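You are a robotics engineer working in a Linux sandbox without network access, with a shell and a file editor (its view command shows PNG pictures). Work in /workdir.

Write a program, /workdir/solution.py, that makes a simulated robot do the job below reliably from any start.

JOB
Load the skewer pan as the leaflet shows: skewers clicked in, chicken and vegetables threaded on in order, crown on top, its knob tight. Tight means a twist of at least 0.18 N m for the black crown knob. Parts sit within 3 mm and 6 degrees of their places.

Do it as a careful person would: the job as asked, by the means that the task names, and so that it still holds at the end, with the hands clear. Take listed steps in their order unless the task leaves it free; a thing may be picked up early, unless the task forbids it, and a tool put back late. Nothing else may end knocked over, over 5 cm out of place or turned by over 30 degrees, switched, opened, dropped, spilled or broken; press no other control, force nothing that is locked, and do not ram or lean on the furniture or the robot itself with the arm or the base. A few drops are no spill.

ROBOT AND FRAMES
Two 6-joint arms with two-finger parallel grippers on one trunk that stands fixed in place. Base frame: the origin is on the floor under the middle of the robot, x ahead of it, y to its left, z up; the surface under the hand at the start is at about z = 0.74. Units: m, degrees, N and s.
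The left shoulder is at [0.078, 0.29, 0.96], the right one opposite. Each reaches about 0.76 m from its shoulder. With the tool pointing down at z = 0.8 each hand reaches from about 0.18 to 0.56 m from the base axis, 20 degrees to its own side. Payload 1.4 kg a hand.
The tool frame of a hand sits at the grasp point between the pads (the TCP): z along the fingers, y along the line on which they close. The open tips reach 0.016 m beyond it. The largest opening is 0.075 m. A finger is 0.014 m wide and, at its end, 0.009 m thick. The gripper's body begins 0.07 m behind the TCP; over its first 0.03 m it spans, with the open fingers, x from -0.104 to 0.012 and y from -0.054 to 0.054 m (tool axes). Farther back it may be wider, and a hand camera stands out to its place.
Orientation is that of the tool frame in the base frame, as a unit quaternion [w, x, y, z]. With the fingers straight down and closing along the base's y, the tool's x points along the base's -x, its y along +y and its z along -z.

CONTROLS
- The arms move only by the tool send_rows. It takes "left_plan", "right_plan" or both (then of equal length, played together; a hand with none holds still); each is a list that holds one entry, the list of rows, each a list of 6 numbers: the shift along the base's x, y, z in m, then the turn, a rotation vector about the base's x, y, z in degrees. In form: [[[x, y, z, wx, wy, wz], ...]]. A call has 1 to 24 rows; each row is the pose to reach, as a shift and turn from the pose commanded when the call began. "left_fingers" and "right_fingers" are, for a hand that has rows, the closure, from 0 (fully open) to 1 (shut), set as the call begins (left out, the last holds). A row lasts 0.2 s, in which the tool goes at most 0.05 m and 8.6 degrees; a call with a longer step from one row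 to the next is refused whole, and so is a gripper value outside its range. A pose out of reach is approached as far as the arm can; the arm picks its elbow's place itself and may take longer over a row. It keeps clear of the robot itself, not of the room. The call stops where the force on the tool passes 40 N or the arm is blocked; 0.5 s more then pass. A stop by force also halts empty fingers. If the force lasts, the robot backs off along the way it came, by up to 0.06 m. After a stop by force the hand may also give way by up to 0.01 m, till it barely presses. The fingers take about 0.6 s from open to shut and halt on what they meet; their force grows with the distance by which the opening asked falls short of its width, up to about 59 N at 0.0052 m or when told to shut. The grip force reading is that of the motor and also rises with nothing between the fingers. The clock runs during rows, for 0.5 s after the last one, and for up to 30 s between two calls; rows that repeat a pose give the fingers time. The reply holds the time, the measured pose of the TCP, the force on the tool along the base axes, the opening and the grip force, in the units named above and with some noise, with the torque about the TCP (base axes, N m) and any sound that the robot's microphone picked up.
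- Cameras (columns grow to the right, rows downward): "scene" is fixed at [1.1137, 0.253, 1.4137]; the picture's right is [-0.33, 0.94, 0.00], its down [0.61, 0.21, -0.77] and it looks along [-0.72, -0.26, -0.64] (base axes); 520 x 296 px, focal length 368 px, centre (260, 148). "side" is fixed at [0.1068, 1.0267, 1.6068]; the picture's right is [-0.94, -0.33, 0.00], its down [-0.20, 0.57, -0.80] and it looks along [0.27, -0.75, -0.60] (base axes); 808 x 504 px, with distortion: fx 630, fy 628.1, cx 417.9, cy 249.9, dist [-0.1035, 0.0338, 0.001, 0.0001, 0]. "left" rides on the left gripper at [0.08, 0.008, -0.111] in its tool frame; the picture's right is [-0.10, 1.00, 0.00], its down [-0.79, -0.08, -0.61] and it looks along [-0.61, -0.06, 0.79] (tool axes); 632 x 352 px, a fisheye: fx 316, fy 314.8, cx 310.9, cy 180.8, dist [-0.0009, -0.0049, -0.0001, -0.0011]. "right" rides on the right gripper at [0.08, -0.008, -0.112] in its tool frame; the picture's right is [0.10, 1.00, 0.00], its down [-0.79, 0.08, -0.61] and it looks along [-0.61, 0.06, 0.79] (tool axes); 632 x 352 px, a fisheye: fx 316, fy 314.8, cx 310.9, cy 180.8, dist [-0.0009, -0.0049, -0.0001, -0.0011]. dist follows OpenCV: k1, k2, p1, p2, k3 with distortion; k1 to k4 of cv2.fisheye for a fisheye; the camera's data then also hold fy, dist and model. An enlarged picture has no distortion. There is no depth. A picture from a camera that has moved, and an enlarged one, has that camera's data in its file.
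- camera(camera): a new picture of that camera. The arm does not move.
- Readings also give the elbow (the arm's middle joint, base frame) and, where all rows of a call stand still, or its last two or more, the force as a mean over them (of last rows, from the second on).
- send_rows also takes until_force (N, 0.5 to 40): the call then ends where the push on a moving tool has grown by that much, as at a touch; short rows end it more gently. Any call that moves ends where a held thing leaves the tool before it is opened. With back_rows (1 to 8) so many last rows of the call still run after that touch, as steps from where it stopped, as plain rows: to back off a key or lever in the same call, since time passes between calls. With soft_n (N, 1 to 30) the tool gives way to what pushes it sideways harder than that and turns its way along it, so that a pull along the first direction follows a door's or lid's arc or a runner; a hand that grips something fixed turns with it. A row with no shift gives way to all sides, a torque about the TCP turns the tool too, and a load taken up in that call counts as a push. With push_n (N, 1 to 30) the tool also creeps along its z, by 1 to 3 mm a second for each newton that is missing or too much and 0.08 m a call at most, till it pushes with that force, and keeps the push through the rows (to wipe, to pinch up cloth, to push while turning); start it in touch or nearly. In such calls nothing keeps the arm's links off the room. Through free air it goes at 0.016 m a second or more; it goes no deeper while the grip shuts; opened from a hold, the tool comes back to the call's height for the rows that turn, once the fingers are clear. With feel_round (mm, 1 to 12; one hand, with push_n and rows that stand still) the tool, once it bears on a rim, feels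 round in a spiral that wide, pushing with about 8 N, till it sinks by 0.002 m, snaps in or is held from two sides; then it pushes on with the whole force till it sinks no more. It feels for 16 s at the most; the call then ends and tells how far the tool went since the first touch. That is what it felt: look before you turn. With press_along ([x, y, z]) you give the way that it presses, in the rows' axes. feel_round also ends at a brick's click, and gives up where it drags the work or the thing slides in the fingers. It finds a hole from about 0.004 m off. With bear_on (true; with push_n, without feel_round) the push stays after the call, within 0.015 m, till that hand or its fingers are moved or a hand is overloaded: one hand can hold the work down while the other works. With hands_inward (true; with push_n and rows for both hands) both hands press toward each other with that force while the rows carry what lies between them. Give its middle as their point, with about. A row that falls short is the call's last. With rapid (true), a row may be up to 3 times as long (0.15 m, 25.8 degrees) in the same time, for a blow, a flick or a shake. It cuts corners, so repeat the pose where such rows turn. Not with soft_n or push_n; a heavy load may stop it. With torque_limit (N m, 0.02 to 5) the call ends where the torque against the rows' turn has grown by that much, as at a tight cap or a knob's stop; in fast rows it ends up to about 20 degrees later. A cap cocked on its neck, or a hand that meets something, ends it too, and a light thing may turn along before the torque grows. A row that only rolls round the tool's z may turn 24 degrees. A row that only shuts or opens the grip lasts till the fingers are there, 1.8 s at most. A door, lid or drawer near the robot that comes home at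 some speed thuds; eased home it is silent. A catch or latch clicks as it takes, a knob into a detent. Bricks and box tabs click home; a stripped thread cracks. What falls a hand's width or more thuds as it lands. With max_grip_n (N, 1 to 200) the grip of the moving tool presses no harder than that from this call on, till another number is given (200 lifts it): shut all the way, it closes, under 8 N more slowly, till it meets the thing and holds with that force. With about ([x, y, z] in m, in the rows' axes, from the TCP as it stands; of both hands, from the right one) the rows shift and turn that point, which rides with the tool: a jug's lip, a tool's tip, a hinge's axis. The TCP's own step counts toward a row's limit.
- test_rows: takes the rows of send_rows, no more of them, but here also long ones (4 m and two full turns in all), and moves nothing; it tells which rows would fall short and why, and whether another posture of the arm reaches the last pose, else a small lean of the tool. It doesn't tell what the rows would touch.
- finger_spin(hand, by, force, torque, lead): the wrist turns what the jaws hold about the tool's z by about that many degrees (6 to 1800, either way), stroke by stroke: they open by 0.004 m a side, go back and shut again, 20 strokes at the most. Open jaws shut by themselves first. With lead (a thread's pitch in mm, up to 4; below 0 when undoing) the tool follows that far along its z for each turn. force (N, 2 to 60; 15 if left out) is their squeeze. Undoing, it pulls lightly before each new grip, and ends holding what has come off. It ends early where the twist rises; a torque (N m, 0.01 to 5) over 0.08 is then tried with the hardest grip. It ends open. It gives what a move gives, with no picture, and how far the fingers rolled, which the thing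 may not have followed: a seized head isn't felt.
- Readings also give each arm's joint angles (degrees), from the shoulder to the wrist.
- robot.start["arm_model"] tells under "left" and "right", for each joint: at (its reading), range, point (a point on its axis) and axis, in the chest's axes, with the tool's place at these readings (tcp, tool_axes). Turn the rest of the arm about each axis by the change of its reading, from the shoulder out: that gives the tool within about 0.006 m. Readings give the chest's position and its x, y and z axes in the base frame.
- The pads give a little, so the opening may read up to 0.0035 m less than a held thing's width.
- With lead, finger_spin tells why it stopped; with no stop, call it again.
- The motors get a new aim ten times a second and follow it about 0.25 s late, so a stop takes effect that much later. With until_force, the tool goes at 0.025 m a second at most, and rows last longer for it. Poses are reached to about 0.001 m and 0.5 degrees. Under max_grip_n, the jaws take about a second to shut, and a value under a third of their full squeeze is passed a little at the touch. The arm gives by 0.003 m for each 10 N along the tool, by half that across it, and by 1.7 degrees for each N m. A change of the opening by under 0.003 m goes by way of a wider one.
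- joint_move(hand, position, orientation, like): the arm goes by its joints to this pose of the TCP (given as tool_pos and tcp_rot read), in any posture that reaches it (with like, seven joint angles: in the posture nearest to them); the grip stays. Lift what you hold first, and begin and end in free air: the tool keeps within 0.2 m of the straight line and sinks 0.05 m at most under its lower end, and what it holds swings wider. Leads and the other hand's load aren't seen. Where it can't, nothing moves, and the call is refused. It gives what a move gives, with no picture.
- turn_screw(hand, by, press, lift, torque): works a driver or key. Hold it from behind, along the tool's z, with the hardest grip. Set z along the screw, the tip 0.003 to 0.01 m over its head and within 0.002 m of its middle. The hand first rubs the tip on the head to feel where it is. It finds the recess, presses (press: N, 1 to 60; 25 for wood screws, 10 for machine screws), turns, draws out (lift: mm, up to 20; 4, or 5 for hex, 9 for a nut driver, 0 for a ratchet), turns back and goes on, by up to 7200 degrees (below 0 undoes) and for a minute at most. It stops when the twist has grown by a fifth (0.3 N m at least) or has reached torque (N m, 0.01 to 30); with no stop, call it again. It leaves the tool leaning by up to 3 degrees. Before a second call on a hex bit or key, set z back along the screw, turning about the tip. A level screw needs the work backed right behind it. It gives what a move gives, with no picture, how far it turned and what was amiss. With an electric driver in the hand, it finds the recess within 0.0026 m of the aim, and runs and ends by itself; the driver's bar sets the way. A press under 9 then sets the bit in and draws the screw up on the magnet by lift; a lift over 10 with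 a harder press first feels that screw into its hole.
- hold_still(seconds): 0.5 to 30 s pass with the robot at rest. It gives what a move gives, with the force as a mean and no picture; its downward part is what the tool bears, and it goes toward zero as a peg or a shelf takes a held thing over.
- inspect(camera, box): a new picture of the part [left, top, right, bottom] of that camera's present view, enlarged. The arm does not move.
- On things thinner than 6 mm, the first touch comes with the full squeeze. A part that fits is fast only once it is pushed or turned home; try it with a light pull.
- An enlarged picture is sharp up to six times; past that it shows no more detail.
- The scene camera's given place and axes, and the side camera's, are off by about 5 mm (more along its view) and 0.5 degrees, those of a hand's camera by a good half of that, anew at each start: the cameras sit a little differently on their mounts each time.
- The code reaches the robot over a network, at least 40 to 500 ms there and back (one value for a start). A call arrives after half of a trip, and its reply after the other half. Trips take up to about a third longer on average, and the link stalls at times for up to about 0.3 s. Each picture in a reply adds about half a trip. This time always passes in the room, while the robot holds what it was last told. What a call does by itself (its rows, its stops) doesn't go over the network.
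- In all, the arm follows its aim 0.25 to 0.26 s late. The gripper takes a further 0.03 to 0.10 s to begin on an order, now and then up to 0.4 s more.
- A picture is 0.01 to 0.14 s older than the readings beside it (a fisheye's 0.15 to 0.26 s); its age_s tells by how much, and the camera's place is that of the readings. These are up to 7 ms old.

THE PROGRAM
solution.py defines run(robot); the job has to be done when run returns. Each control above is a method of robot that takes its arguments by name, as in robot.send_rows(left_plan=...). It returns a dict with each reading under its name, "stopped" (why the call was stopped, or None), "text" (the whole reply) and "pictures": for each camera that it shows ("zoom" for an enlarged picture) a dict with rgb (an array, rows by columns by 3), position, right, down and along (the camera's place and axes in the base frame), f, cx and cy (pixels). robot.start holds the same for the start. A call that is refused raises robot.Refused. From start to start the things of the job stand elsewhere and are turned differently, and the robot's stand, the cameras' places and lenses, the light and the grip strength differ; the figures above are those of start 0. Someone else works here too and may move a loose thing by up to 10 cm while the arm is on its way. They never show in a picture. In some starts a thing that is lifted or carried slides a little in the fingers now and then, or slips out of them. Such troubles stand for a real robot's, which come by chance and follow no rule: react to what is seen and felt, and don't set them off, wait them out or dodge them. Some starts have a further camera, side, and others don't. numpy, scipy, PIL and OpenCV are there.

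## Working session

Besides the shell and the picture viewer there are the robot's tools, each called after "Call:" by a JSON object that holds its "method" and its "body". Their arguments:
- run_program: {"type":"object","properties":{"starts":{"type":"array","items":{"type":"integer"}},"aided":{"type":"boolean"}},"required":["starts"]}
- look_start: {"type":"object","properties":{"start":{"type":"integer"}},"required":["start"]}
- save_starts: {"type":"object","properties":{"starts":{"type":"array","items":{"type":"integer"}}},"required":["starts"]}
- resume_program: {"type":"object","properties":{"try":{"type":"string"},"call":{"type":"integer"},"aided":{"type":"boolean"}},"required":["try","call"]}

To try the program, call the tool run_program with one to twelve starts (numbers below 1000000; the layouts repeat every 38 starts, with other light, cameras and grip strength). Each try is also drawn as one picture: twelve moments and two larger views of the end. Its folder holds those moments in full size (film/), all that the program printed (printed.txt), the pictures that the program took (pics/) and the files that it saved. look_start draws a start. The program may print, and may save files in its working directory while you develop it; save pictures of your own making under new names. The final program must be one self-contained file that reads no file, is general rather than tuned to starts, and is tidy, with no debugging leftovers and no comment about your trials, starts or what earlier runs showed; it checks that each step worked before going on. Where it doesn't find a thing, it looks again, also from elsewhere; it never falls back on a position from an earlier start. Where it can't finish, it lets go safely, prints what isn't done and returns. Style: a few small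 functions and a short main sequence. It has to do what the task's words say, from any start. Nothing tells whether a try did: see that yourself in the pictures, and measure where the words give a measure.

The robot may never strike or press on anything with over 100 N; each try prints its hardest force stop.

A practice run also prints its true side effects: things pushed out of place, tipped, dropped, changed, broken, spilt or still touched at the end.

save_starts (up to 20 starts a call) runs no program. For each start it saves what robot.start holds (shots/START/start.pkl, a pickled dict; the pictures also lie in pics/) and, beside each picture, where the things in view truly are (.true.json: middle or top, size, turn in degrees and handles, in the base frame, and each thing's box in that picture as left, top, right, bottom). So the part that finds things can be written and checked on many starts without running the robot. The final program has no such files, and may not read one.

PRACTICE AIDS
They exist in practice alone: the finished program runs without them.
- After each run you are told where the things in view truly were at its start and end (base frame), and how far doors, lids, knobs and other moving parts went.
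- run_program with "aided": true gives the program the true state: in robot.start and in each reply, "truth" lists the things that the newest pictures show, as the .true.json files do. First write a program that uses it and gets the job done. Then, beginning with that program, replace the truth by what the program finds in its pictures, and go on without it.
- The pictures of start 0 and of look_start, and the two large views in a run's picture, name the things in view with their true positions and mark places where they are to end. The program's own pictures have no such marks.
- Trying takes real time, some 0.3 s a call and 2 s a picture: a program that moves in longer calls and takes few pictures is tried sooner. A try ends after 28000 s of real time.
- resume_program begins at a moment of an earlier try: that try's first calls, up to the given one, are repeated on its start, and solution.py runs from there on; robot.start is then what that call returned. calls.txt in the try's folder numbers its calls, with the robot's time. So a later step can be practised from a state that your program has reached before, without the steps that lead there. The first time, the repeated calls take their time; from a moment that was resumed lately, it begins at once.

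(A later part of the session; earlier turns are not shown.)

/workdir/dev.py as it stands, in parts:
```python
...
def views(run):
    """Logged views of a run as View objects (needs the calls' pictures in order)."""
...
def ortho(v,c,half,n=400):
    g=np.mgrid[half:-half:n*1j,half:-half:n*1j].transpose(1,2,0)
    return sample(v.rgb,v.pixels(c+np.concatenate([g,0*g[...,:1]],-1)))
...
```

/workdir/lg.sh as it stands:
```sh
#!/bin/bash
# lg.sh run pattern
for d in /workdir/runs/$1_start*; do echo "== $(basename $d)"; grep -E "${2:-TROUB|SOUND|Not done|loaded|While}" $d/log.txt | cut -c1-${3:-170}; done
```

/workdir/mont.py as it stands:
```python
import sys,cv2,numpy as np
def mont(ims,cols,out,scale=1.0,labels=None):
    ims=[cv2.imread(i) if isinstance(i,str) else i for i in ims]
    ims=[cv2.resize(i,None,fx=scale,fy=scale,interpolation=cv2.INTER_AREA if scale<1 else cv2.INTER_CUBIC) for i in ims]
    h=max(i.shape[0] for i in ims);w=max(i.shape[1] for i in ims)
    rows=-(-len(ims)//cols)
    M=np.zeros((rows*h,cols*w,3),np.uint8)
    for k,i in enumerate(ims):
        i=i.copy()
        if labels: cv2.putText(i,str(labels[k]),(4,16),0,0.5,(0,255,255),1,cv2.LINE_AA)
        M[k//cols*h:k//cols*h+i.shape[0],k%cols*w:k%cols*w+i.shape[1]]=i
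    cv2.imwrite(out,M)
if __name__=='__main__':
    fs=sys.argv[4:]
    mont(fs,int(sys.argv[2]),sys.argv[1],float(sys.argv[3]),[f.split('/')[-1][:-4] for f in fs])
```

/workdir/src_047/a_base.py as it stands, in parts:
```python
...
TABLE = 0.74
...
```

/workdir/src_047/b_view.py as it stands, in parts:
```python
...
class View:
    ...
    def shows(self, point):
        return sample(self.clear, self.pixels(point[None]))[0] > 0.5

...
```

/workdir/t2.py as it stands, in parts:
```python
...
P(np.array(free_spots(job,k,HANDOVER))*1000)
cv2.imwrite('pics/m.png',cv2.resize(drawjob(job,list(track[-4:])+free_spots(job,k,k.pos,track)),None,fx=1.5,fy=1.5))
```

Call:
{"method": "run_program", "body": {"starts": [156,157,158,159,160,161,162,163,164,165,166,168], "aided": true}}

```text
start 156: the program ran to its end; ended at 2235 s after 1162 calls; force stops 0; side effects: none; picture: runs/047_start156/film.png
truly, at the start (base frame, m): skewer pan middle [0.444, -0.214, 0.821], turned -97.0 degrees; squash round middle [0.179, -0.037, 0.751], turned -174.0 degrees; chicken chunk middle [0.271, 0.359, 0.751], turned 110.0 degrees; courgette round middle [0.198, 0.225, 0.758], turned 49.0 degrees; carrot round middle [0.527, 0.092, 0.751], turned -160.0 degrees; courgette round middle [0.396, 0.291, 0.761], turned -15.0 degrees; chicken chunk middle [0.21, 0.069, 0.761], turned 36.0 degrees; courgette round middle [0.497, 0.161, 0.751], turned 118.0 degrees; squash round middle [0.261, -0.044, 0.751], turned 104.0 degrees; carrot round middle [0.353, -0.037, 0.751], turned -98.0 degrees; chicken chunk middle [0.187, 0.35, 0.751], turned 116.0 degrees; carrot round middle [0.326, 0.091, 0.761], turned 39.0 degrees; squash round middle [0.516, -0.004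, 0.751], turned 93.0 degrees; three-armed crown middle [0.246, -0.32, 0.749], turned -91.0 degrees; steel skewer middle [0.221, -0.124, 0.823], turned -98.0 degrees; steel skewer middle [0.215, -0.168, 0.823], turned -98.0 degrees
truly, at the end (base frame, m): skewer pan middle [0.444, -0.213, 0.821], turned -98.0 degrees; squash round middle [0.411, -0.23, 0.85], turned -174.0 degrees; chicken chunk middle [0.425, -0.123, 0.784], turned 114.0 degrees; courgette round middle [0.51, -0.188, 0.828], turned -74.0 degrees; carrot round middle [0.425, -0.123, 0.85], turned 171.0 degrees; courgette round middle [0.412, -0.229, 0.784], turned -76.0 degrees; chicken chunk middle [0.51, -0.188, 0.85], turned -52.0 degrees; courgette round middle [0.425, -0.123, 0.806], turned 119.0 degrees; squash round middle [0.425, -0.123, 0.828], turned 120.0 degrees; carrot round middle [0.411, -0.23, 0.828], turned -98.0 degrees; chicken chunk middle [0.411, -0.229, 0.806], turned 40.0 degrees; carrot round middle [0.51, -0.188, 0.806], turned -2.0 degrees; squash round middle [0.51, -0.188, 0.784], turned 77.0 degrees; three-armed crown middle [0.443, -0.166, 0.884], turned 22.0 degrees; steel skewer middle [0.51, -0.188, 0.823], turned 156.0 degrees; steel skewer middle [0.425, -0.123, 0.823], turned 173.0 degrees

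start 157: the program ran to its end; ended at 2400 s after 1190 calls; force stops 0; side effects: none; picture: runs/047_start157/film.png
truly, at the start (base frame, m): skewer pan middle [0.559, -0.137, 0.821], turned -89.0 degrees; squash round middle [0.395, 0.093, 0.761], turned -63.0 degrees; chicken chunk middle [0.463, 0.118, 0.761], turned 90.0 degrees; courgette round middle [0.438, 0.217, 0.761], turned -170.0 degrees; carrot round middle [0.553, 0.229, 0.761], turned -67.0 degrees; courgette round middle [0.519, 0.419, 0.751], turned -103.0 degrees; chicken chunk middle [0.287, 0.265, 0.751], turned 11.0 degrees; courgette round middle [0.29, 0.347, 0.751], turned -79.0 degrees; squash round middle [0.433, 0.348, 0.761], turned 117.0 degrees; carrot round middle [0.274, 0.074, 0.751], turned 82.0 degrees; chicken chunk middle [0.445, 0.421, 0.751], turned 26.0 degrees; carrot round middle [0.551, 0.322, 0.761], turned -172.0 degrees; squash round middle [0.606, 0.058, 0.751], turned 2.0 degrees; three-armed crown middle [0.343, -0.301, 0.749], turned -83.0 degrees; steel skewer middle [0.347, -0.043, 0.823], turned -91.0 degrees; steel skewer middle [0.347, -0.088, 0.823], turned -91.0 degrees
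truly, at the end (base frame, m): skewer pan middle [0.499, -0.179, 0.821], turned -85.0 degrees; squash round middle [0.558, -0.14, 0.784], turned -78.0 degrees; chicken chunk middle [0.461, -0.094, 0.784], turned 33.0 degrees; courgette round middle [0.47, -0.202, 0.784], turned 146.0 degrees; carrot round middle [0.47, -0.201, 0.828], turned -98.0 degrees; courgette round middle [0.46, -0.094, 0.806], turned 103.0 degrees; chicken chunk middle [0.558, -0.139, 0.85], turned -63.0 degrees; courgette round middle [0.558, -0.14, 0.828], turned 176.0 degrees; squash round middle [0.469, -0.202, 0.85], turned 58.0 degrees; carrot round middle [0.559, -0.14, 0.806], turned 38.0 degrees; chicken chunk middle [0.47, -0.202, 0.806], turned -63.0 degrees; carrot round middle [0.46, -0.095, 0.85], turned 116.0 degrees; squash round middle [0.46, -0.095, 0.828], turned 18.0 degrees; three-armed crown middle [0.511, -0.144, 0.884], turned -85.0 degrees; steel skewer middle [0.461, -0.095, 0.823], turned -120.0 degrees; steel skewer middle [0.47, -0.202, 0.823], turned -135.0 degrees

start 158: the program ran to its end; ended at 1652 s after 922 calls; force stops 0; side effects: none; picture: runs/047_start158/film.png
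truly, at the start (base frame, m): skewer pan middle [0.513, -0.233, 0.821], turned -90.0 degrees; squash round middle [0.35, -0.083, 0.751], turned 112.0 degrees; chicken chunk middle [0.604, 0.311, 0.751], turned -98.0 degrees; courgette round middle [0.375, 0.168, 0.761], turned -5.0 degrees; carrot round middle [0.277, 0.212, 0.751], turned -148.0 degrees; courgette round middle [0.348, 0.079, 0.761], turned 146.0 degrees; chicken chunk middle [0.587, 0.228, 0.751], turned 138.0 degrees; courgette round middle [0.429, 0.067, 0.761], turned -149.0 degrees; squash round middle [0.636, 0.0, 0.751], turned 37.0 degrees; carrot round middle [0.515, -0.066, 0.751], turned 45.0 degrees; chicken chunk middle [0.337, 0.315, 0.751], turned -114.0 degrees; carrot round middle [0.453, 0.138, 0.761], turned -35.0 degrees; squash round middle [0.426, -0.05, 0.756], turned -164.0 degrees; three-armed crown middle [0.341, -0.413, 0.749], turned -98.0 degrees; steel skewer middle [0.33, -0.169, 0.823], turned -65.0 degrees; steel skewer middle [0.349, -0.209, 0.823], turned -65.0 degrees
truly, at the end (base frame, m): skewer pan middle [0.513, -0.233, 0.821], turned -90.0 degrees; squash round middle [0.575, -0.199, 0.784], turned 72.0 degrees; chicken chunk middle [0.574, -0.2, 0.85], turned -144.0 degrees; courgette round middle [0.482, -0.145, 0.806], turned -89.0 degrees; carrot round middle [0.481, -0.254, 0.828], turned -178.0 degrees; courgette round middle [0.574, -0.2, 0.828], turned 117.0 degrees; chicken chunk middle [0.482, -0.145, 0.784], turned 127.0 degrees; courgette round middle [0.482, -0.254, 0.784], turned -163.0 degrees; squash round middle [0.482, -0.146, 0.828], turned 52.0 degrees; carrot round middle [0.481, -0.146, 0.85], turned 119.0 degrees; chicken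 chunk middle [0.482, -0.253, 0.806], turned 155.0 degrees; carrot round middle [0.575, -0.2, 0.806], turned -64.0 degrees; squash round middle [0.481, -0.253, 0.85], turned -142.0 degrees; three-armed crown middle [0.527, -0.2, 0.884], turned -90.0 degrees; steel skewer middle [0.482, -0.253, 0.823], turned -111.0 degrees; steel skewer middle [0.482, -0.146, 0.823], turned -6.0 degrees

start 159: the program ran to its end; ended at 1929 s after 1024 calls; force stops 0; side effects: none; picture: runs/047_start159/film.png
truly, at the start (base frame, m): skewer pan middle [0.593, -0.192, 0.821], turned -98.0 degrees; squash round middle [0.345, 0.058, 0.757], turned 32.0 degrees; chicken chunk middle [0.52, 0.071, 0.761], turned -114.0 degrees; courgette round middle [0.615, 0.202, 0.751], turned 37.0 degrees; carrot round middle [0.384, 0.361, 0.751], turned -146.0 degrees; courgette round middle [0.513, 0.171, 0.761], turned 139.0 degrees; chicken chunk middle [0.666, 0.29, 0.751], turned 164.0 degrees; courgette round middle [0.405, 0.288, 0.761], turned -103.0 degrees; squash round middle [0.676, 0.081, 0.751], turned -174.0 degrees; carrot round middle [0.633, -0.01, 0.751], turned -167.0 degrees; chicken chunk middle [0.32, 0.253, 0.751], turned -40.0 degrees; carrot round middle [0.469, 0.375, 0.751], turned -140.0 degrees; squash round middle [0.544, 0.274, 0.761], turned -88.0 degrees; three-armed crown middle [0.385, -0.346, 0.749], turned -90.0 degrees; steel skewer middle [0.382, -0.099, 0.823], turned -75.0 degrees; steel skewer middle [0.394, -0.143, 0.823], turned -75.0 degrees
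truly, at the end (base frame, m): skewer pan middle [0.527, -0.182, 0.821], turned -137.0 degrees; squash round middle [0.568, -0.1, 0.828], turned 22.0 degrees; chicken chunk middle [0.569, -0.099, 0.784], turned -114.0 degrees; courgette round middle [0.569, -0.1, 0.806], turned 8.0 degrees; carrot round middle [0.568, -0.099, 0.85], turned 138.0 degrees; courgette round middle [0.49, -0.173, 0.784], turned 95.0 degrees; chicken chunk middle [0.491, -0.174, 0.806], turned 104.0 degrees; courgette round middle [0.594, -0.205, 0.828], turned -177.0 degrees; squash round middle [0.49, -0.173, 0.85], turned 141.0 degrees; carrot round middle [0.593, -0.204, 0.806], turned 118.0 degrees; chicken chunk middle [0.593, -0.204, 0.85], turned -114.0 degrees; carrot round middle [0.49, -0.174, 0.828], turned 144.0 degrees; squash round middle [0.593, -0.204, 0.784], turned -179.0 degrees; three-armed crown middle [0.554, -0.145, 0.884], turned -17.0 degrees; steel skewer middle [0.491, -0.173, 0.823], turned -16.0 degrees; steel skewer middle [0.593, -0.204, 0.823], turned -136.0 degrees

start 160: the program ran to its end; ended at 1681 s after 942 calls; force stops 0; side effects: none; picture: runs/047_start160/film.png
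truly, at the start (base frame, m): skewer pan middle [0.479, -0.127, 0.821], turned -87.0 degrees; squash round middle [0.461, 0.14, 0.761], turned -36.0 degrees; chicken chunk middle [0.268, 0.417, 0.751], turned -54.0 degrees; courgette round middle [0.291, 0.172, 0.761], turned -3.0 degrees; carrot round middle [0.381, 0.319, 0.761], turned -33.0 degrees; courgette round middle [0.271, -0.006, 0.751], turned -143.0 degrees; chicken chunk middle [0.226, 0.285, 0.751], turned -117.0 degrees; courgette round middle [0.624, 0.223, 0.751], turned 96.0 degrees; squash round middle [0.363, 0.173, 0.761], turned -108.0 degrees; carrot round middle [0.544, 0.118, 0.751], turned -67.0 degrees; chicken chunk middle [0.553, 0.392, 0.751], turned -77.0 degrees; carrot round middle [0.542, 0.295, 0.751], turned 105.0 degrees; squash round middle [0.478, 0.057, 0.758], turned -95.0 degrees; three-armed crown middle [0.275, -0.317, 0.749], turned -8.0 degrees; steel skewer middle [0.281, -0.078, 0.823], turned -101.0 degrees; steel skewer middle [0.273, -0.122, 0.823], turned -101.0 degrees
truly, at the end (base frame, m): skewer pan middle [0.479, -0.127, 0.821], turned -87.0 degrees; squash round middle [0.444, -0.041, 0.828], turned -90.0 degrees; chicken chunk middle [0.539, -0.091, 0.85], turned -174.0 degrees; courgette round middle [0.449, -0.149, 0.784], turned -47.0 degrees; carrot round middle [0.539, -0.09, 0.806], turned -94.0 degrees; courgette round middle [0.444, -0.042, 0.806], turned -143.0 degrees; chicken chunk middle [0.449, -0.148, 0.806], turned 155.0 degrees; courgette round middle [0.539, -0.091, 0.828], turned 39.0 degrees; squash round middle [0.54, -0.09, 0.784], turned -106.0 degrees; carrot round middle [0.449, -0.148, 0.828], turned -133.0 degrees; chicken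 chunk middle [0.444, -0.042, 0.784], turned -105.0 degrees; carrot round middle [0.443, -0.041, 0.85], turned -148.0 degrees; squash round middle [0.448, -0.148, 0.85], turned -42.0 degrees; three-armed crown middle [0.492, -0.092, 0.884], turned -87.0 degrees; steel skewer middle [0.444, -0.041, 0.823], turned -145.0 degrees; steel skewer middle [0.449, -0.148, 0.823], turned -163.0 degrees

start 161: the program ran to its end; ended at 2053 s after 1058 calls; force stops 0; side effects: none; picture: runs/047_start161/film.png
truly, at the start (base frame, m): skewer pan middle [0.589, -0.215, 0.821], turned -84.0 degrees; squash round middle [0.395, -0.001, 0.761], turned -90.0 degrees; chicken chunk middle [0.328, 0.274, 0.751], turned 86.0 degrees; courgette round middle [0.392, 0.085, 0.761], turned -32.0 degrees; carrot round middle [0.346, -0.093, 0.751], turned 104.0 degrees; courgette round middle [0.409, 0.321, 0.751], turned -111.0 degrees; chicken chunk middle [0.447, 0.207, 0.761], turned 72.0 degrees; courgette round middle [0.664, 0.016, 0.751], turned -174.0 degrees; squash round middle [0.474, -0.026, 0.761], turned 23.0 degrees; carrot round middle [0.498, 0.306, 0.751], turned -117.0 degrees; chicken chunk middle [0.716, 0.173, 0.751], turned 62.0 degrees; carrot round middle [0.667, 0.261, 0.751], turned -122.0 degrees; squash round middle [0.482, 0.062, 0.761], turned 116.0 degrees; three-armed crown middle [0.367, -0.375, 0.749], turned -4.0 degrees; steel skewer middle [0.406, -0.159, 0.823], turned -101.0 degrees; steel skewer middle [0.398, -0.203, 0.823], turned -101.0 degrees
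truly, at the end (base frame, m): skewer pan middle [0.552, -0.28, 0.821], turned -54.0 degrees; squash round middle [0.538, -0.315, 0.85], turned -177.0 degrees; chicken chunk middle [0.538, -0.315, 0.806], turned -33.0 degrees; courgette round middle [0.538, -0.315, 0.784], turned -120.0 degrees; carrot round middle [0.583, -0.216, 0.806], turned 89.0 degrees; courgette round middle [0.476, -0.227, 0.806], turned 159.0 degrees; chicken chunk middle [0.475, -0.228, 0.784], turned 37.0 degrees; courgette round middle [0.583, -0.216, 0.828], turned 139.0 degrees; squash round middle [0.476, -0.228, 0.828], turned -6.0 degrees; carrot round middle [0.538, -0.315, 0.828], turned 36.0 degrees; chicken chunk middle [0.582, -0.217, 0.85], turned 2.0 degrees; carrot round middle [0.475, -0.228, 0.85], turned 130.0 degrees; squash round middle [0.582, -0.217, 0.784], turned 85.0 degrees; three-armed crown middle [0.518, -0.248, 0.884], turned 65.0 degrees; steel skewer middle [0.538, -0.315, 0.823], turned -175.0 degrees; steel skewer middle [0.476, -0.228, 0.823], turned -54.0 degrees

start 162: the program ran to its end; ended at 2213 s after 1023 calls; force stops 0; side effects: none; picture: runs/047_start162/film.png
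truly, at the start (base frame, m): skewer pan middle [0.541, -0.233, 0.821], turned -93.0 degrees; squash round middle [0.365, 0.174, 0.761], turned -25.0 degrees; chicken chunk middle [0.486, 0.098, 0.761], turned -79.0 degrees; courgette round middle [0.275, -0.026, 0.751], turned -76.0 degrees; carrot round middle [0.592, -0.041, 0.751], turned 135.0 degrees; courgette round middle [0.498, 0.033, 0.761], turned -12.0 degrees; chicken chunk middle [0.26, 0.227, 0.751], turned -42.0 degrees; courgette round middle [0.607, 0.04, 0.751], turned 90.0 degrees; squash round middle [0.423, 0.005, 0.761], turned 21.0 degrees; carrot round middle [0.514, 0.276, 0.757], turned 131.0 degrees; chicken chunk middle [0.711, 0.155, 0.751], turned 115.0 degrees; carrot round middle [0.528, -0.057, 0.751], turned -179.0 degrees; squash round middle [0.354, 0.309, 0.751], turned 121.0 degrees; three-armed crown middle [0.354, -0.376, 0.749], turned -88.0 degrees; steel skewer middle [0.368, -0.123, 0.823], turned -121.0 degrees; steel skewer middle [0.345, -0.162, 0.823], turned -121.0 degrees
truly, at the end (base frame, m): skewer pan middle [0.556, -0.221, 0.821], turned -68.0 degrees; squash round middle [0.495, -0.152, 0.828], turned -86.0 degrees; chicken chunk middle [0.494, -0.152, 0.784], turned -137.0 degrees; courgette round middle [0.494, -0.152, 0.806], turned -149.0 degrees; carrot round middle [0.495, -0.152, 0.85], turned -146.0 degrees; courgette round middle [0.535, -0.25, 0.784], turned 5.0 degrees; chicken chunk middle [0.6, -0.166, 0.85], turned -37.0 degrees; courgette round middle [0.6, -0.166, 0.828], turned 106.0 degrees; squash round middle [0.601, -0.166, 0.784], turned 25.0 degrees; carrot round middle [0.6, -0.166, 0.806], turned 155.0 degrees; chicken chunk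 middle [0.535, -0.25, 0.806], turned 117.0 degrees; carrot round middle [0.535, -0.251, 0.828], turned -118.0 degrees; squash round middle [0.535, -0.251, 0.85], turned 46.0 degrees; three-armed crown middle [0.558, -0.184, 0.884], turned -68.0 degrees; steel skewer middle [0.601, -0.166, 0.823], turned -135.0 degrees; steel skewer middle [0.494, -0.152, 0.823], turned -105.0 degrees

start 163: the program ran to its end; ended at 1545 s after 820 calls; force stops 0; side effects: none; picture: runs/047_start163/film.png
truly, at the start (base frame, m): skewer pan middle [0.484, -0.231, 0.821], turned -88.0 degrees; squash round middle [0.389, -0.023, 0.761], turned -116.0 degrees; chicken chunk middle [0.308, 0.313, 0.751], turned -8.0 degrees; courgette round middle [0.307, 0.211, 0.761], turned -175.0 degrees; carrot round middle [0.551, 0.063, 0.751], turned -75.0 degrees; courgette round middle [0.342, 0.114, 0.761], turned -63.0 degrees; chicken chunk middle [0.43, 0.06, 0.761], turned 103.0 degrees; courgette round middle [0.395, 0.243, 0.761], turned -50.0 degrees; squash round middle [0.634, 0.122, 0.751], turned -29.0 degrees; carrot round middle [0.348, -0.096, 0.751], turned -90.0 degrees; chicken chunk middle [0.552, -0.043, 0.751], turned -64.0 degrees; carrot round middle [0.228, 0.224, 0.751], turned -179.0 degrees; squash round middle [0.501, 0.293, 0.751], turned -127.0 degrees; three-armed crown middle [0.275, -0.368, 0.749], turned -94.0 degrees; steel skewer middle [0.248, -0.077, 0.823], turned -89.0 degrees; steel skewer middle [0.248, -0.122, 0.823], turned -89.0 degrees
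truly, at the end (base frame, m): skewer pan middle [0.484, -0.231, 0.821], turned -88.0 degrees; squash round middle [0.545, -0.196, 0.784], turned -132.0 degrees; chicken chunk middle [0.545, -0.196, 0.85], turned -99.0 degrees; courgette round middle [0.451, -0.146, 0.806], turned 77.0 degrees; carrot round middle [0.454, -0.252, 0.828], turned -104.0 degrees; courgette round middle [0.454, -0.252, 0.784], turned -79.0 degrees; chicken chunk middle [0.454, -0.252, 0.806], turned 100.0 degrees; courgette round middle [0.545, -0.195, 0.828], turned -96.0 degrees; squash round middle [0.454, -0.252, 0.85], turned -44.0 degrees; carrot round middle [0.545, -0.196, 0.806], turned -92.0 degrees; chicken chunk middle [0.451, -0.145, 0.784], turned -108.0 degrees; carrot round middle [0.45, -0.145, 0.85], turned 166.0 degrees; squash round middle [0.45, -0.145, 0.828], turned -143.0 degrees; three-armed crown middle [0.475, -0.184, 0.884], turned 32.0 degrees; steel skewer middle [0.545, -0.195, 0.823], turned -149.0 degrees; steel skewer middle [0.45, -0.145, 0.823], turned -135.0 degrees

start 164: the program ran to its end; ended at 1919 s after 1058 calls; force stops 0; side effects: none; picture: runs/047_start164/film.png
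truly, at the start (base frame, m): skewer pan middle [0.547, -0.09, 0.821], turned -98.0 degrees; squash round middle [0.489, 0.265, 0.761], turned -80.0 degrees; chicken chunk middle [0.378, 0.346, 0.761], turned 2.0 degrees; courgette round middle [0.609, 0.107, 0.751], turned 106.0 degrees; carrot round middle [0.272, 0.376, 0.751], turned 118.0 degrees; courgette round middle [0.346, 0.066, 0.751], turned 107.0 degrees; chicken chunk middle [0.413, 0.229, 0.761], turned 43.0 degrees; courgette round middle [0.295, 0.304, 0.757], turned -138.0 degrees; squash round middle [0.602, 0.281, 0.751], turned 50.0 degrees; carrot round middle [0.496, 0.089, 0.751], turned -85.0 degrees; chicken chunk middle [0.309, 0.465, 0.751], turned -45.0 degrees; carrot round middle [0.273, 0.095, 0.751], turned 41.0 degrees; squash round middle [0.54, 0.418, 0.758], turned 87.0 degrees; three-armed crown middle [0.343, -0.228, 0.749], turned -89.0 degrees; steel skewer middle [0.374, -0.006, 0.823], turned -82.0 degrees; steel skewer middle [0.38, -0.051, 0.823], turned -82.0 degrees
truly, at the end (base frame, m): skewer pan middle [0.516, -0.233, 0.821], turned -78.0 degrees; squash round middle [0.467, -0.154, 0.828], turned -170.0 degrees; chicken chunk middle [0.489, -0.258, 0.806], turned -14.0 degrees; courgette round middle [0.468, -0.154, 0.806], turned 32.0 degrees; carrot round middle [0.468, -0.154, 0.85], turned -1.0 degrees; courgette round middle [0.489, -0.259, 0.784], turned 33.0 degrees; chicken chunk middle [0.467, -0.154, 0.784], turned -3.0 degrees; courgette round middle [0.569, -0.187, 0.828], turned 150.0 degrees; squash round middle [0.57, -0.187, 0.784], turned -24.0 degrees; carrot round middle [0.489, -0.259, 0.828], turned -160.0 degrees; chicken chunk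 middle [0.569, -0.187, 0.85], turned 136.0 degrees; carrot round middle [0.57, -0.187, 0.806], turned -48.0 degrees; squash round middle [0.489, -0.259, 0.85], turned 2.0 degrees; three-armed crown middle [0.523, -0.197, 0.884], turned -78.0 degrees; steel skewer middle [0.57, -0.187, 0.823], turned 159.0 degrees; steel skewer middle [0.468, -0.154, 0.823], turned -113.0 degrees

start 165: the program ran to its end; ended at 1608 s after 869 calls; force stops 0; side effects: none; picture: runs/047_start165/film.png
truly, at the start (base frame, m): skewer pan middle [0.499, -0.177, 0.821], turned -105.0 degrees; squash round middle [0.559, 0.078, 0.751], turned -172.0 degrees; chicken chunk middle [0.354, 0.361, 0.751], turned -70.0 degrees; courgette round middle [0.46, 0.151, 0.761], turned 74.0 degrees; carrot round middle [0.334, -0.081, 0.751], turned -166.0 degrees; courgette round middle [0.264, 0.328, 0.757], turned -105.0 degrees; chicken chunk middle [0.424, 0.085, 0.761], turned 144.0 degrees; courgette round middle [0.552, 0.345, 0.751], turned 157.0 degrees; squash round middle [0.346, 0.099, 0.761], turned 115.0 degrees; carrot round middle [0.231, 0.215, 0.751], turned 81.0 degrees; chicken chunk middle [0.427, 0.017, 0.761], turned 19.0 degrees; carrot round middle [0.582, 0.174, 0.751], turned -146.0 degrees; squash round middle [0.226, 0.116, 0.751], turned -81.0 degrees; three-armed crown middle [0.26, -0.295, 0.749], turned 25.0 degrees; steel skewer middle [0.258, -0.067, 0.823], turned -95.0 degrees; steel skewer middle [0.254, -0.111, 0.823], turned -95.0 degrees
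truly, at the end (base frame, m): skewer pan middle [0.499, -0.177, 0.821], turned -105.0 degrees; squash round middle [0.491, -0.085, 0.828], turned 129.0 degrees; chicken chunk middle [0.567, -0.162, 0.85], turned 154.0 degrees; courgette round middle [0.464, -0.188, 0.784], turned 44.0 degrees; carrot round middle [0.567, -0.161, 0.806], turned -166.0 degrees; courgette round middle [0.567, -0.161, 0.828], turned 89.0 degrees; chicken chunk middle [0.492, -0.085, 0.784], turned 146.0 degrees; courgette round middle [0.491, -0.085, 0.806], turned 143.0 degrees; squash round middle [0.567, -0.161, 0.784], turned 85.0 degrees; carrot round middle [0.464, -0.189, 0.828], turned 84.0 degrees; chicken chunk middle [0.464, -0.189, 0.806], turned 7.0 degrees; carrot round middle [0.491, -0.085, 0.85], turned -143.0 degrees; squash round middle [0.463, -0.189, 0.85], turned -127.0 degrees; three-armed crown middle [0.497, -0.156, 0.884], turned 135.0 degrees; steel skewer middle [0.492, -0.085, 0.823], turned -155.0 degrees; steel skewer middle [0.464, -0.189, 0.823], turned 171.0 degrees

start 166: the program ran to its end; ended at 1839 s after 1011 calls; force stops 0; side effects: none; picture: runs/047_start166/film.png
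truly, at the start (base frame, m): skewer pan middle [0.479, -0.029, 0.821], turned -91.0 degrees; squash round middle [0.236, 0.162, 0.756], turned 15.0 degrees; chicken chunk middle [0.363, 0.357, 0.761], turned -138.0 degrees; courgette round middle [0.248, 0.503, 0.751], turned 168.0 degrees; carrot round middle [0.243, 0.257, 0.756], turned -136.0 degrees; courgette round middle [0.352, 0.27, 0.761], turned -144.0 degrees; chicken chunk middle [0.349, 0.176, 0.761], turned -170.0 degrees; courgette round middle [0.419, 0.145, 0.761], turned -1.0 degrees; squash round middle [0.623, 0.259, 0.751], turned 102.0 degrees; carrot round middle [0.434, 0.512, 0.751], turned 70.0 degrees; chicken chunk middle [0.557, 0.449, 0.751], turned -72.0 degrees; carrot round middle [0.286, 0.331, 0.761], turned 157.0 degrees; squash round middle [0.532, 0.173, 0.751], turned 160.0 degrees; three-armed crown middle [0.271, -0.176, 0.749], turned 58.0 degrees; steel skewer middle [0.307, 0.052, 0.823], turned -126.0 degrees; steel skewer middle [0.281, 0.016, 0.823], turned -126.0 degrees
truly, at the end (base frame, m): skewer pan middle [0.441, -0.037, 0.821], turned -90.0 degrees; squash round middle [0.409, -0.057, 0.85], turned -40.0 degrees; chicken chunk middle [0.41, -0.057, 0.806], turned 154.0 degrees; courgette round middle [0.502, -0.004, 0.828], turned 19.0 degrees; carrot round middle [0.409, -0.058, 0.828], turned -157.0 degrees; courgette round middle [0.409, 0.05, 0.806], turned -145.0 degrees; chicken chunk middle [0.41, 0.049, 0.784], turned 146.0 degrees; courgette round middle [0.41, -0.057, 0.784], turned -27.0 degrees; squash round middle [0.502, -0.004, 0.784], turned -48.0 degrees; carrot round middle [0.502, -0.004, 0.806], turned -4.0 degrees; chicken chunk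 middle [0.502, -0.004, 0.85], turned -131.0 degrees; carrot round middle [0.409, 0.049, 0.85], turned 98.0 degrees; squash round middle [0.409, 0.049, 0.828], turned -170.0 degrees; three-armed crown middle [0.432, 0.009, 0.884], turned 30.0 degrees; steel skewer middle [0.409, 0.05, 0.823], turned -156.0 degrees; steel skewer middle [0.41, -0.058, 0.823], turned 159.0 degrees

start 168: the program ran to its end; ended at 1864 s after 1042 calls; force stops 0; side effects: none; picture: runs/047_start168/film.png
truly, at the start (base frame, m): skewer pan middle [0.503, -0.204, 0.821], turned -77.0 degrees; squash round middle [0.273, -0.035, 0.751], turned -61.0 degrees; chicken chunk middle [0.239, 0.37, 0.751], turned -80.0 degrees; courgette round middle [0.631, 0.199, 0.751], turned 17.0 degrees; carrot round middle [0.307, 0.366, 0.751], turned -41.0 degrees; courgette round middle [0.513, 0.218, 0.751], turned 57.0 degrees; chicken chunk middle [0.376, 0.353, 0.751], turned 116.0 degrees; courgette round middle [0.287, 0.271, 0.761], turned -49.0 degrees; squash round middle [0.399, 0.267, 0.761], turned 142.0 degrees; carrot round middle [0.461, 0.137, 0.761], turned -88.0 degrees; chicken chunk middle [0.468, 0.289, 0.761], turned -167.0 degrees; carrot round middle [0.222, 0.155, 0.751], turned 50.0 degrees; squash round middle [0.478, 0.028, 0.761], turned -71.0 degrees; three-armed crown middle [0.275, -0.346, 0.749], turned -93.0 degrees; steel skewer middle [0.247, -0.108, 0.823], turned -85.0 degrees; steel skewer middle [0.251, -0.153, 0.823], turned -85.0 degrees
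truly, at the end (base frame, m): skewer pan middle [0.503, -0.204, 0.821], turned -77.0 degrees; squash round middle [0.452, -0.126, 0.828], turned -31.0 degrees; chicken chunk middle [0.556, -0.156, 0.85], turned 166.0 degrees; courgette round middle [0.555, -0.157, 0.828], turned -28.0 degrees; carrot round middle [0.476, -0.231, 0.828], turned -114.0 degrees; courgette round middle [0.453, -0.127, 0.806], turned -31.0 degrees; chicken chunk middle [0.477, -0.231, 0.806], turned 142.0 degrees; courgette round middle [0.478, -0.231, 0.784], turned -112.0 degrees; squash round middle [0.476, -0.231, 0.85], turned 95.0 degrees; carrot round middle [0.556, -0.157, 0.806], turned -104.0 degrees; chicken chunk middle [0.453, -0.126, 0.784], turned 77.0 degrees; carrot round middle [0.453, -0.126, 0.85], turned 95.0 degrees; squash round middle [0.556, -0.156, 0.784], turned -131.0 degrees; three-armed crown middle [0.484, -0.161, 0.884], turned 43.0 degrees; steel skewer middle [0.555, -0.157, 0.823], turned -148.0 degrees; steel skewer middle [0.453, -0.126, 0.823], turned -117.0 degrees
```

```bash
cd /workdir; ./lg.sh 047 'TROUB|CRASH|Not done|loaded|crack|pop|thud' 150; for d in runs/047_start*; do echo "$(basename $d) $(grep -E 'tighten' $d/log.txt | tail -1|cut -c13-) | $(grep -E 'stroke' $d/log.txt | tail -2 | sed 's/\] t .*//; s/stroke//' | tr '\n' ' ') | $(grep 'knob height' $d/log.txt | tail -2 | awk '{print $3, $5}' | tr '\n' ' ')"; done | cut -c1-200; tail -4 top.log; cat stress_?.log | wc -l;  cat stress_?.log | grep -v " OK " | cut -c1-400
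```

```text
== 047_start156
TROUBLE the fingers do not get round the chicken
TROUBLE the courgette is not where it was
TROUBLE the fingers do not get round the squash
The pan is loaded.
== 047_start157
TROUBLE the pan is not where it was
TROUBLE no knob is found within reach
TROUBLE no knob is found within reach
TROUBLE no knob is found within reach
TROUBLE no knob is found within reach
TROUBLE no knob is found within reach
TROUBLE no knob is found within reach
Not done: knob, tight
== 047_start158
TROUBLE the squash is not where it was
The pan is loaded.
== 047_start159
The pan is loaded.
== 047_start160
The pan is loaded.
== 047_start161
TROUBLE the fingers are in the way of something
TROUBLE the courgette is not where it was
The pan is loaded.
== 047_start162
TROUBLE the carrot is not where it was
TROUBLE the pan is not where it was
The pan is loaded.
== 047_start163
The pan is loaded.
== 047_start164
TROUBLE the pan is not where it was
TROUBLE the squash is not where it was
The pan is loaded.
== 047_start165
The pan is loaded.
== 047_start166
The pan is loaded.
== 047_start168
TROUBLE the fingers do not get round the chicken
TROUBLE the right arm does not reach [ 0.6 -0.2  0.9]
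The pan is loaded.
047_start156  90 [(0, 18)] |    [0, 1, -3, 2, -2, 4, 0, 2, -1    [1, 3, 0, -3, 0, 13, 21, 30, 42  | 0.0 -98.4 0.0 -98.4 
047_start157  |  | 
047_start158  90 [(10, 13)] |    [4, 6, 4, -2, -5, -4, -9, -10, -10    [-8, -9, 5, -3, -1, 6, 33, 43  | 0.9 -90.3 1.0 -90.2 
047_start159  60 [(25, 16)] |    [11, -4, 2, 7, 8, 0    [9, 13, 7, 23, 25, 34, 43  | 1.5 -137.6 1.2 -137.6 
047_start160  60 [(20, 26)] |    [0, -7, -9, 0, 6, 23    [47  | 0.5 272.6 0.4 272.3 
047_start161  60 [(20, 5)] |    [-6, -4, -4, -11, 0, 25    [32, 37  | 1.4 -55.0 1.4 -55.1 
047_start162  60 [(20, 13)] |    [1, 3, 14, 9, 12, 3, 14, 7, 15, 3, -1, -1    [10, 3, -3, 8, 21, 33, 30, 44  | 0.1 -67.2 0.6 -67.7 
047_start163  90 [(5, 14)] |    [-4, -3, 0, 1, 0, 0, -2, -7, -5    [0, 1, -1, -2, -3, 7, 28, 40  | 0.1 271.2 0.0 271.2 
047_start164  90 [(5, 13)] |    [-8, -4, -4, -2, 0, -3, -1, 5, -1    [-5, -8, -3, -3, 0, 5, 18, 31, 38  | 0.4 -77.4 0.0 -77.5 
047_start165  60 [(10, 19)] |    [-4, -3, -3, 0, 5, -2    [-3, 0, 12, 12, 20, 27, 37  | 0.8 255.1 0.5 254.9 
047_start166  60 [(20, 38)] |    [-6, 1, -2, 0, -2, -11    [-6, -1, 6, 29, 39  | 0.5 -89.7 0.4 -89.7 
047_start168  60 [(20, 16)] |    [0, -2, -6, -5, -9, -9    [3, 6, -1, 3, 23, 39  | 1.2 -76.5 0.9 -76.6 
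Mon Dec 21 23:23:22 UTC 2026
2.67 3.03 4.48 3/157 6525
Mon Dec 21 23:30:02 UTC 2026
2.40 2.60 3.77 3/127 6574
45
37 [15]
37 [15]
25 L26 squash FAIL no knob is found within reach 188s  (s60 t0) pan0.47 rem0| | ske30, ske15, ske10, squ30, Lchi10>10 chi25, Lcou25>20 cou25, Lcar15>10 car30, Lcou40>35 cou25, Lchi10>10 chi25, Lcou10>10 cou30, squ40, Lcar10>10 car25, Lchi10>10 chi30, Lcar10>10 car30, Lsqu25>20 squ25, cro20,
```

```bash
cd /workdir; grep -E "^plan|PARTS|wanted|found|TROUB|STEP (sk|cr|kn)" runs/047_start157/log.txt | awk '/PARTS/{n=split($0,a,"knob"); print "PARTS", substr(a[2],1,30); next} {print substr($0,1,110)}' | (head -22; echo ...; tail -18); grep -n "knob" runs/047_start157/log.txt | grep -v peaks | tail -12 | cut -c1-150
```

```text
PARTS  1.00 t0 [ 499.0 -306.0]', 'bl
plan pass right [(10, 0)]
plan put [430.0  10.0 740.0] [(10, 75)]
plan clutch [(30, 15)]
TROUBLE the pan is not where it was
PARTS 
plan clutch [(20, 30)]
  wanted [ 495.0 -147.4  740.0] -88.6 t 436.5 p [490.9 -46.6 869.2] F [1.6, 0.3, 6.3] gap 0.0113 []
  found [ 496.6 -146.2  740.0] -84.4 t 468.0 p [ 351.7 -189.9 1000.1] F [8.7, 1.3, 4.4] gap 0.0334 []
STEP skewer 2 468.0
plan skewer 9.2 [(25, 90)]
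plan deliver [(24, 30)]
STEP skewer 3 511.8
plan skewer 14.4 [(10, 60)]
plan deliver [(10, 30)]
STEP skewer 1 544.9
plan skewer 14.1 [(10, 30)]
plan deliver [(10, -15)]
plan squash 14.6 [(30, 45)]
plan deliver [(30, 30)]
plan chicken 11.5 [(30, 45)]
plan deliver [(30, -15)]
...
1471:  [941] knob 0.35 [308.6 556.4 739.3] [ 0.1 -0.0 26.6]
1472:  [942] knob 0.34 [307.8 555.3 739.1] [ 0.1 -0.1 64.4]
1474:  [943] knob 0.14 [242.0  18.9 742.0] [ 0.1 -0.1 16.9]
1475:  [944] knob 0.17 [243.2  20.8 741.5] [-0.0 -0.0 -4.4]
1476:  [945] knob 0.29 [242.0  18.6 742.9] [-0.3 -0.2 30.7]
1477:  [946] knob 0.13 [244.9 100.4 741.3] [ 0.2 -0.1  2.8]
1478:  [947] knob 0.09 [242.1  98.8 742.5] [  0.1  -0.2 -20.0]
1479:  [948] knob 0.12 [242.3  99.4 742.4] [-0.1 -0.2 20.2]
1481:STEP knob 2360.2
1482:TROUBLE no knob is found within reach
1483:Setback: no knob is found within reach
1484:Not done: knob, tight
```

View /workdir/runs/047_start157/film.png

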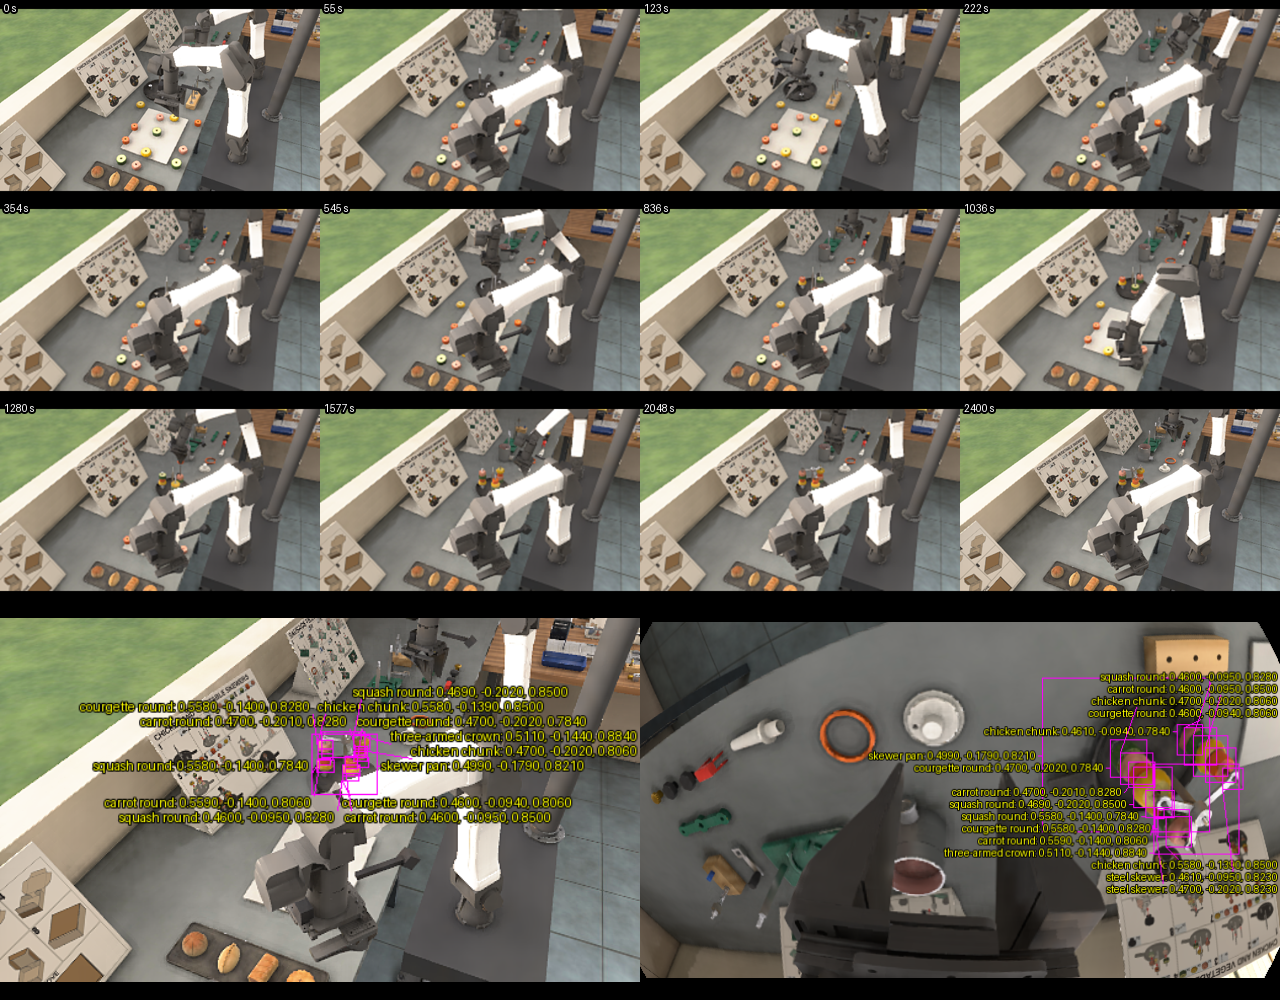

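```bash
cd /workdir; cat > vk.py <<'E'
# ortho views of a place over a run: vk.py run x y half n1 n2 ...
from dev import *
run=sys.argv[1];c=np.array([float(sys.argv[2]),float(sys.argv[3]),TABLE+.012]);half=float(sys.argv[4]);lo,hi=map(int,sys.argv[5:7])
V=[v for v in views(run) if v.fisheye is not None and lo<=v.n<=hi and v.shows(c)]
V=[V[i] for i in np.unique(np.linspace(0,len(V)-1,12).astype(int))]
ims=[]
for v in V:
    im=np.ascontiguousarray(ortho(v,c,half,300));cv2.putText(im,str(v.n),(5,20),0,.7,(0,255,255),2);ims.append(im)
ims+=[0*ims[0]]*(-len(ims)%4)
cv2.imwrite('pics/m.png',np.vstack([np.hstack(ims[i:i+4]) for i in range(0,len(ims),4)]))
E
sed -n 20,35p dev.py; python vk.py 047_start157 .43 0 .16 40 1200; sed -n '/plan put/,/TROUB/p' runs/047_start157/log.txt | head -12 | cut -c1-150
```

```text
def views(run):
    """Logged views of a run as View objects (needs the calls' pictures in order)."""
    log=pickle.load(open(f'/workdir/runs/{run}/views.pkl','rb'))
    files=[f for f in sorted(glob.glob(f'/workdir/runs/{run}/pics/*.png'),key=lambda f:int(os.path.basename(f).split('_')[0])) if not os.path.basename(f).startswith('000') and 'scene' not in f and 'side' not in f]
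    cs=[int(l.split()[0]) for l in open(f'/workdir/runs/{run}/calls.txt') if l.split()[-1] in ('camera','inspect')]
    files=[files[np.searchsorted(cs,l['n'],'right')-1] for l in log] if len(files)!=len(log) else files
    out=[]
    for l,f in zip(log,files):
        v=View(load(f),l['pos'],l['axes']);v.log=l;v.file=f;pos,rot=l['tool']
        body = np.array([[x, y, z] for x in (-0.06, 0.014) for y in (-0.055, 0.055) for z in (-0.064, -0.1)])
        for corners in finger(1, l['gap']), finger(-1, l['gap']), body: v.hide(corners @ rot.T + pos)
        out.append(v)
    return out
def ortho(v,c,half,n=400):
    g=np.mgrid[half:-half:n*1j,half:-half:n*1j].transpose(1,2,0)
    return sample(v.rgb,v.pixels(c+np.concatenate([g,0*g[...,:1]],-1)))
plan put [430.0  10.0 740.0] [(10, 75)]
plan clutch [(30, 15)]
  [72] pan 0.02 [ 562.1 -104.5  741.2] [  0.1  -0.1 -87.7]
TROUBLE the pan is not where it was
plan put [370.0 150.0 750.0] [(10, -30)]
plan courgette 14.5 [(25, 60)]
  [277] courgette 0.91 [364.3 148.7 753.4] [  0.8  -0.7 -14.3]
  [278] face 0.91 [363.9 148.8 754.0] [  1.3   0.1 -14.3]
  tint [ 3.1 42.7]
  grasp t 735.3 err [-6.5  0.5 54.4] [-0.3  0.4  0.5] F [0.3, 1.2, 3.4] gap 0.0686 []
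  [279] courgette 0.86 [361.8 149.2 755.2] [  0.9  -0.1 -14.3]
  [280] face 0.97 [361.5 149.6 755.2] [  0.6   0.2 -14.3]Traceback (most recent call last):
  File "/workdir/vk.py", line 4, in <module>
    V=[v for v in views(run) if v.fisheye is not None and lo<=v.n<=hi and v.shows(c)]
                                                              ^^^
AttributeError: 'View' object has no attribute 'n'
```

View /workdir/pics/m.png

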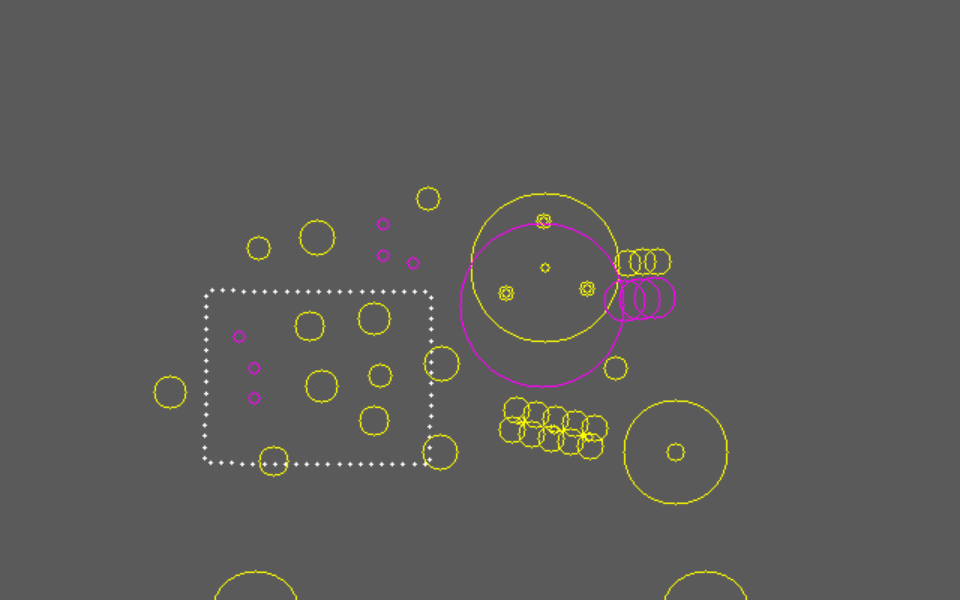

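```bash
cd /workdir; sed -i "s/v.n\b/v.log['n']/g" vk.py; python vk.py 047_start157 .43 0 .16 40 1200
```

```text
(no output)
```

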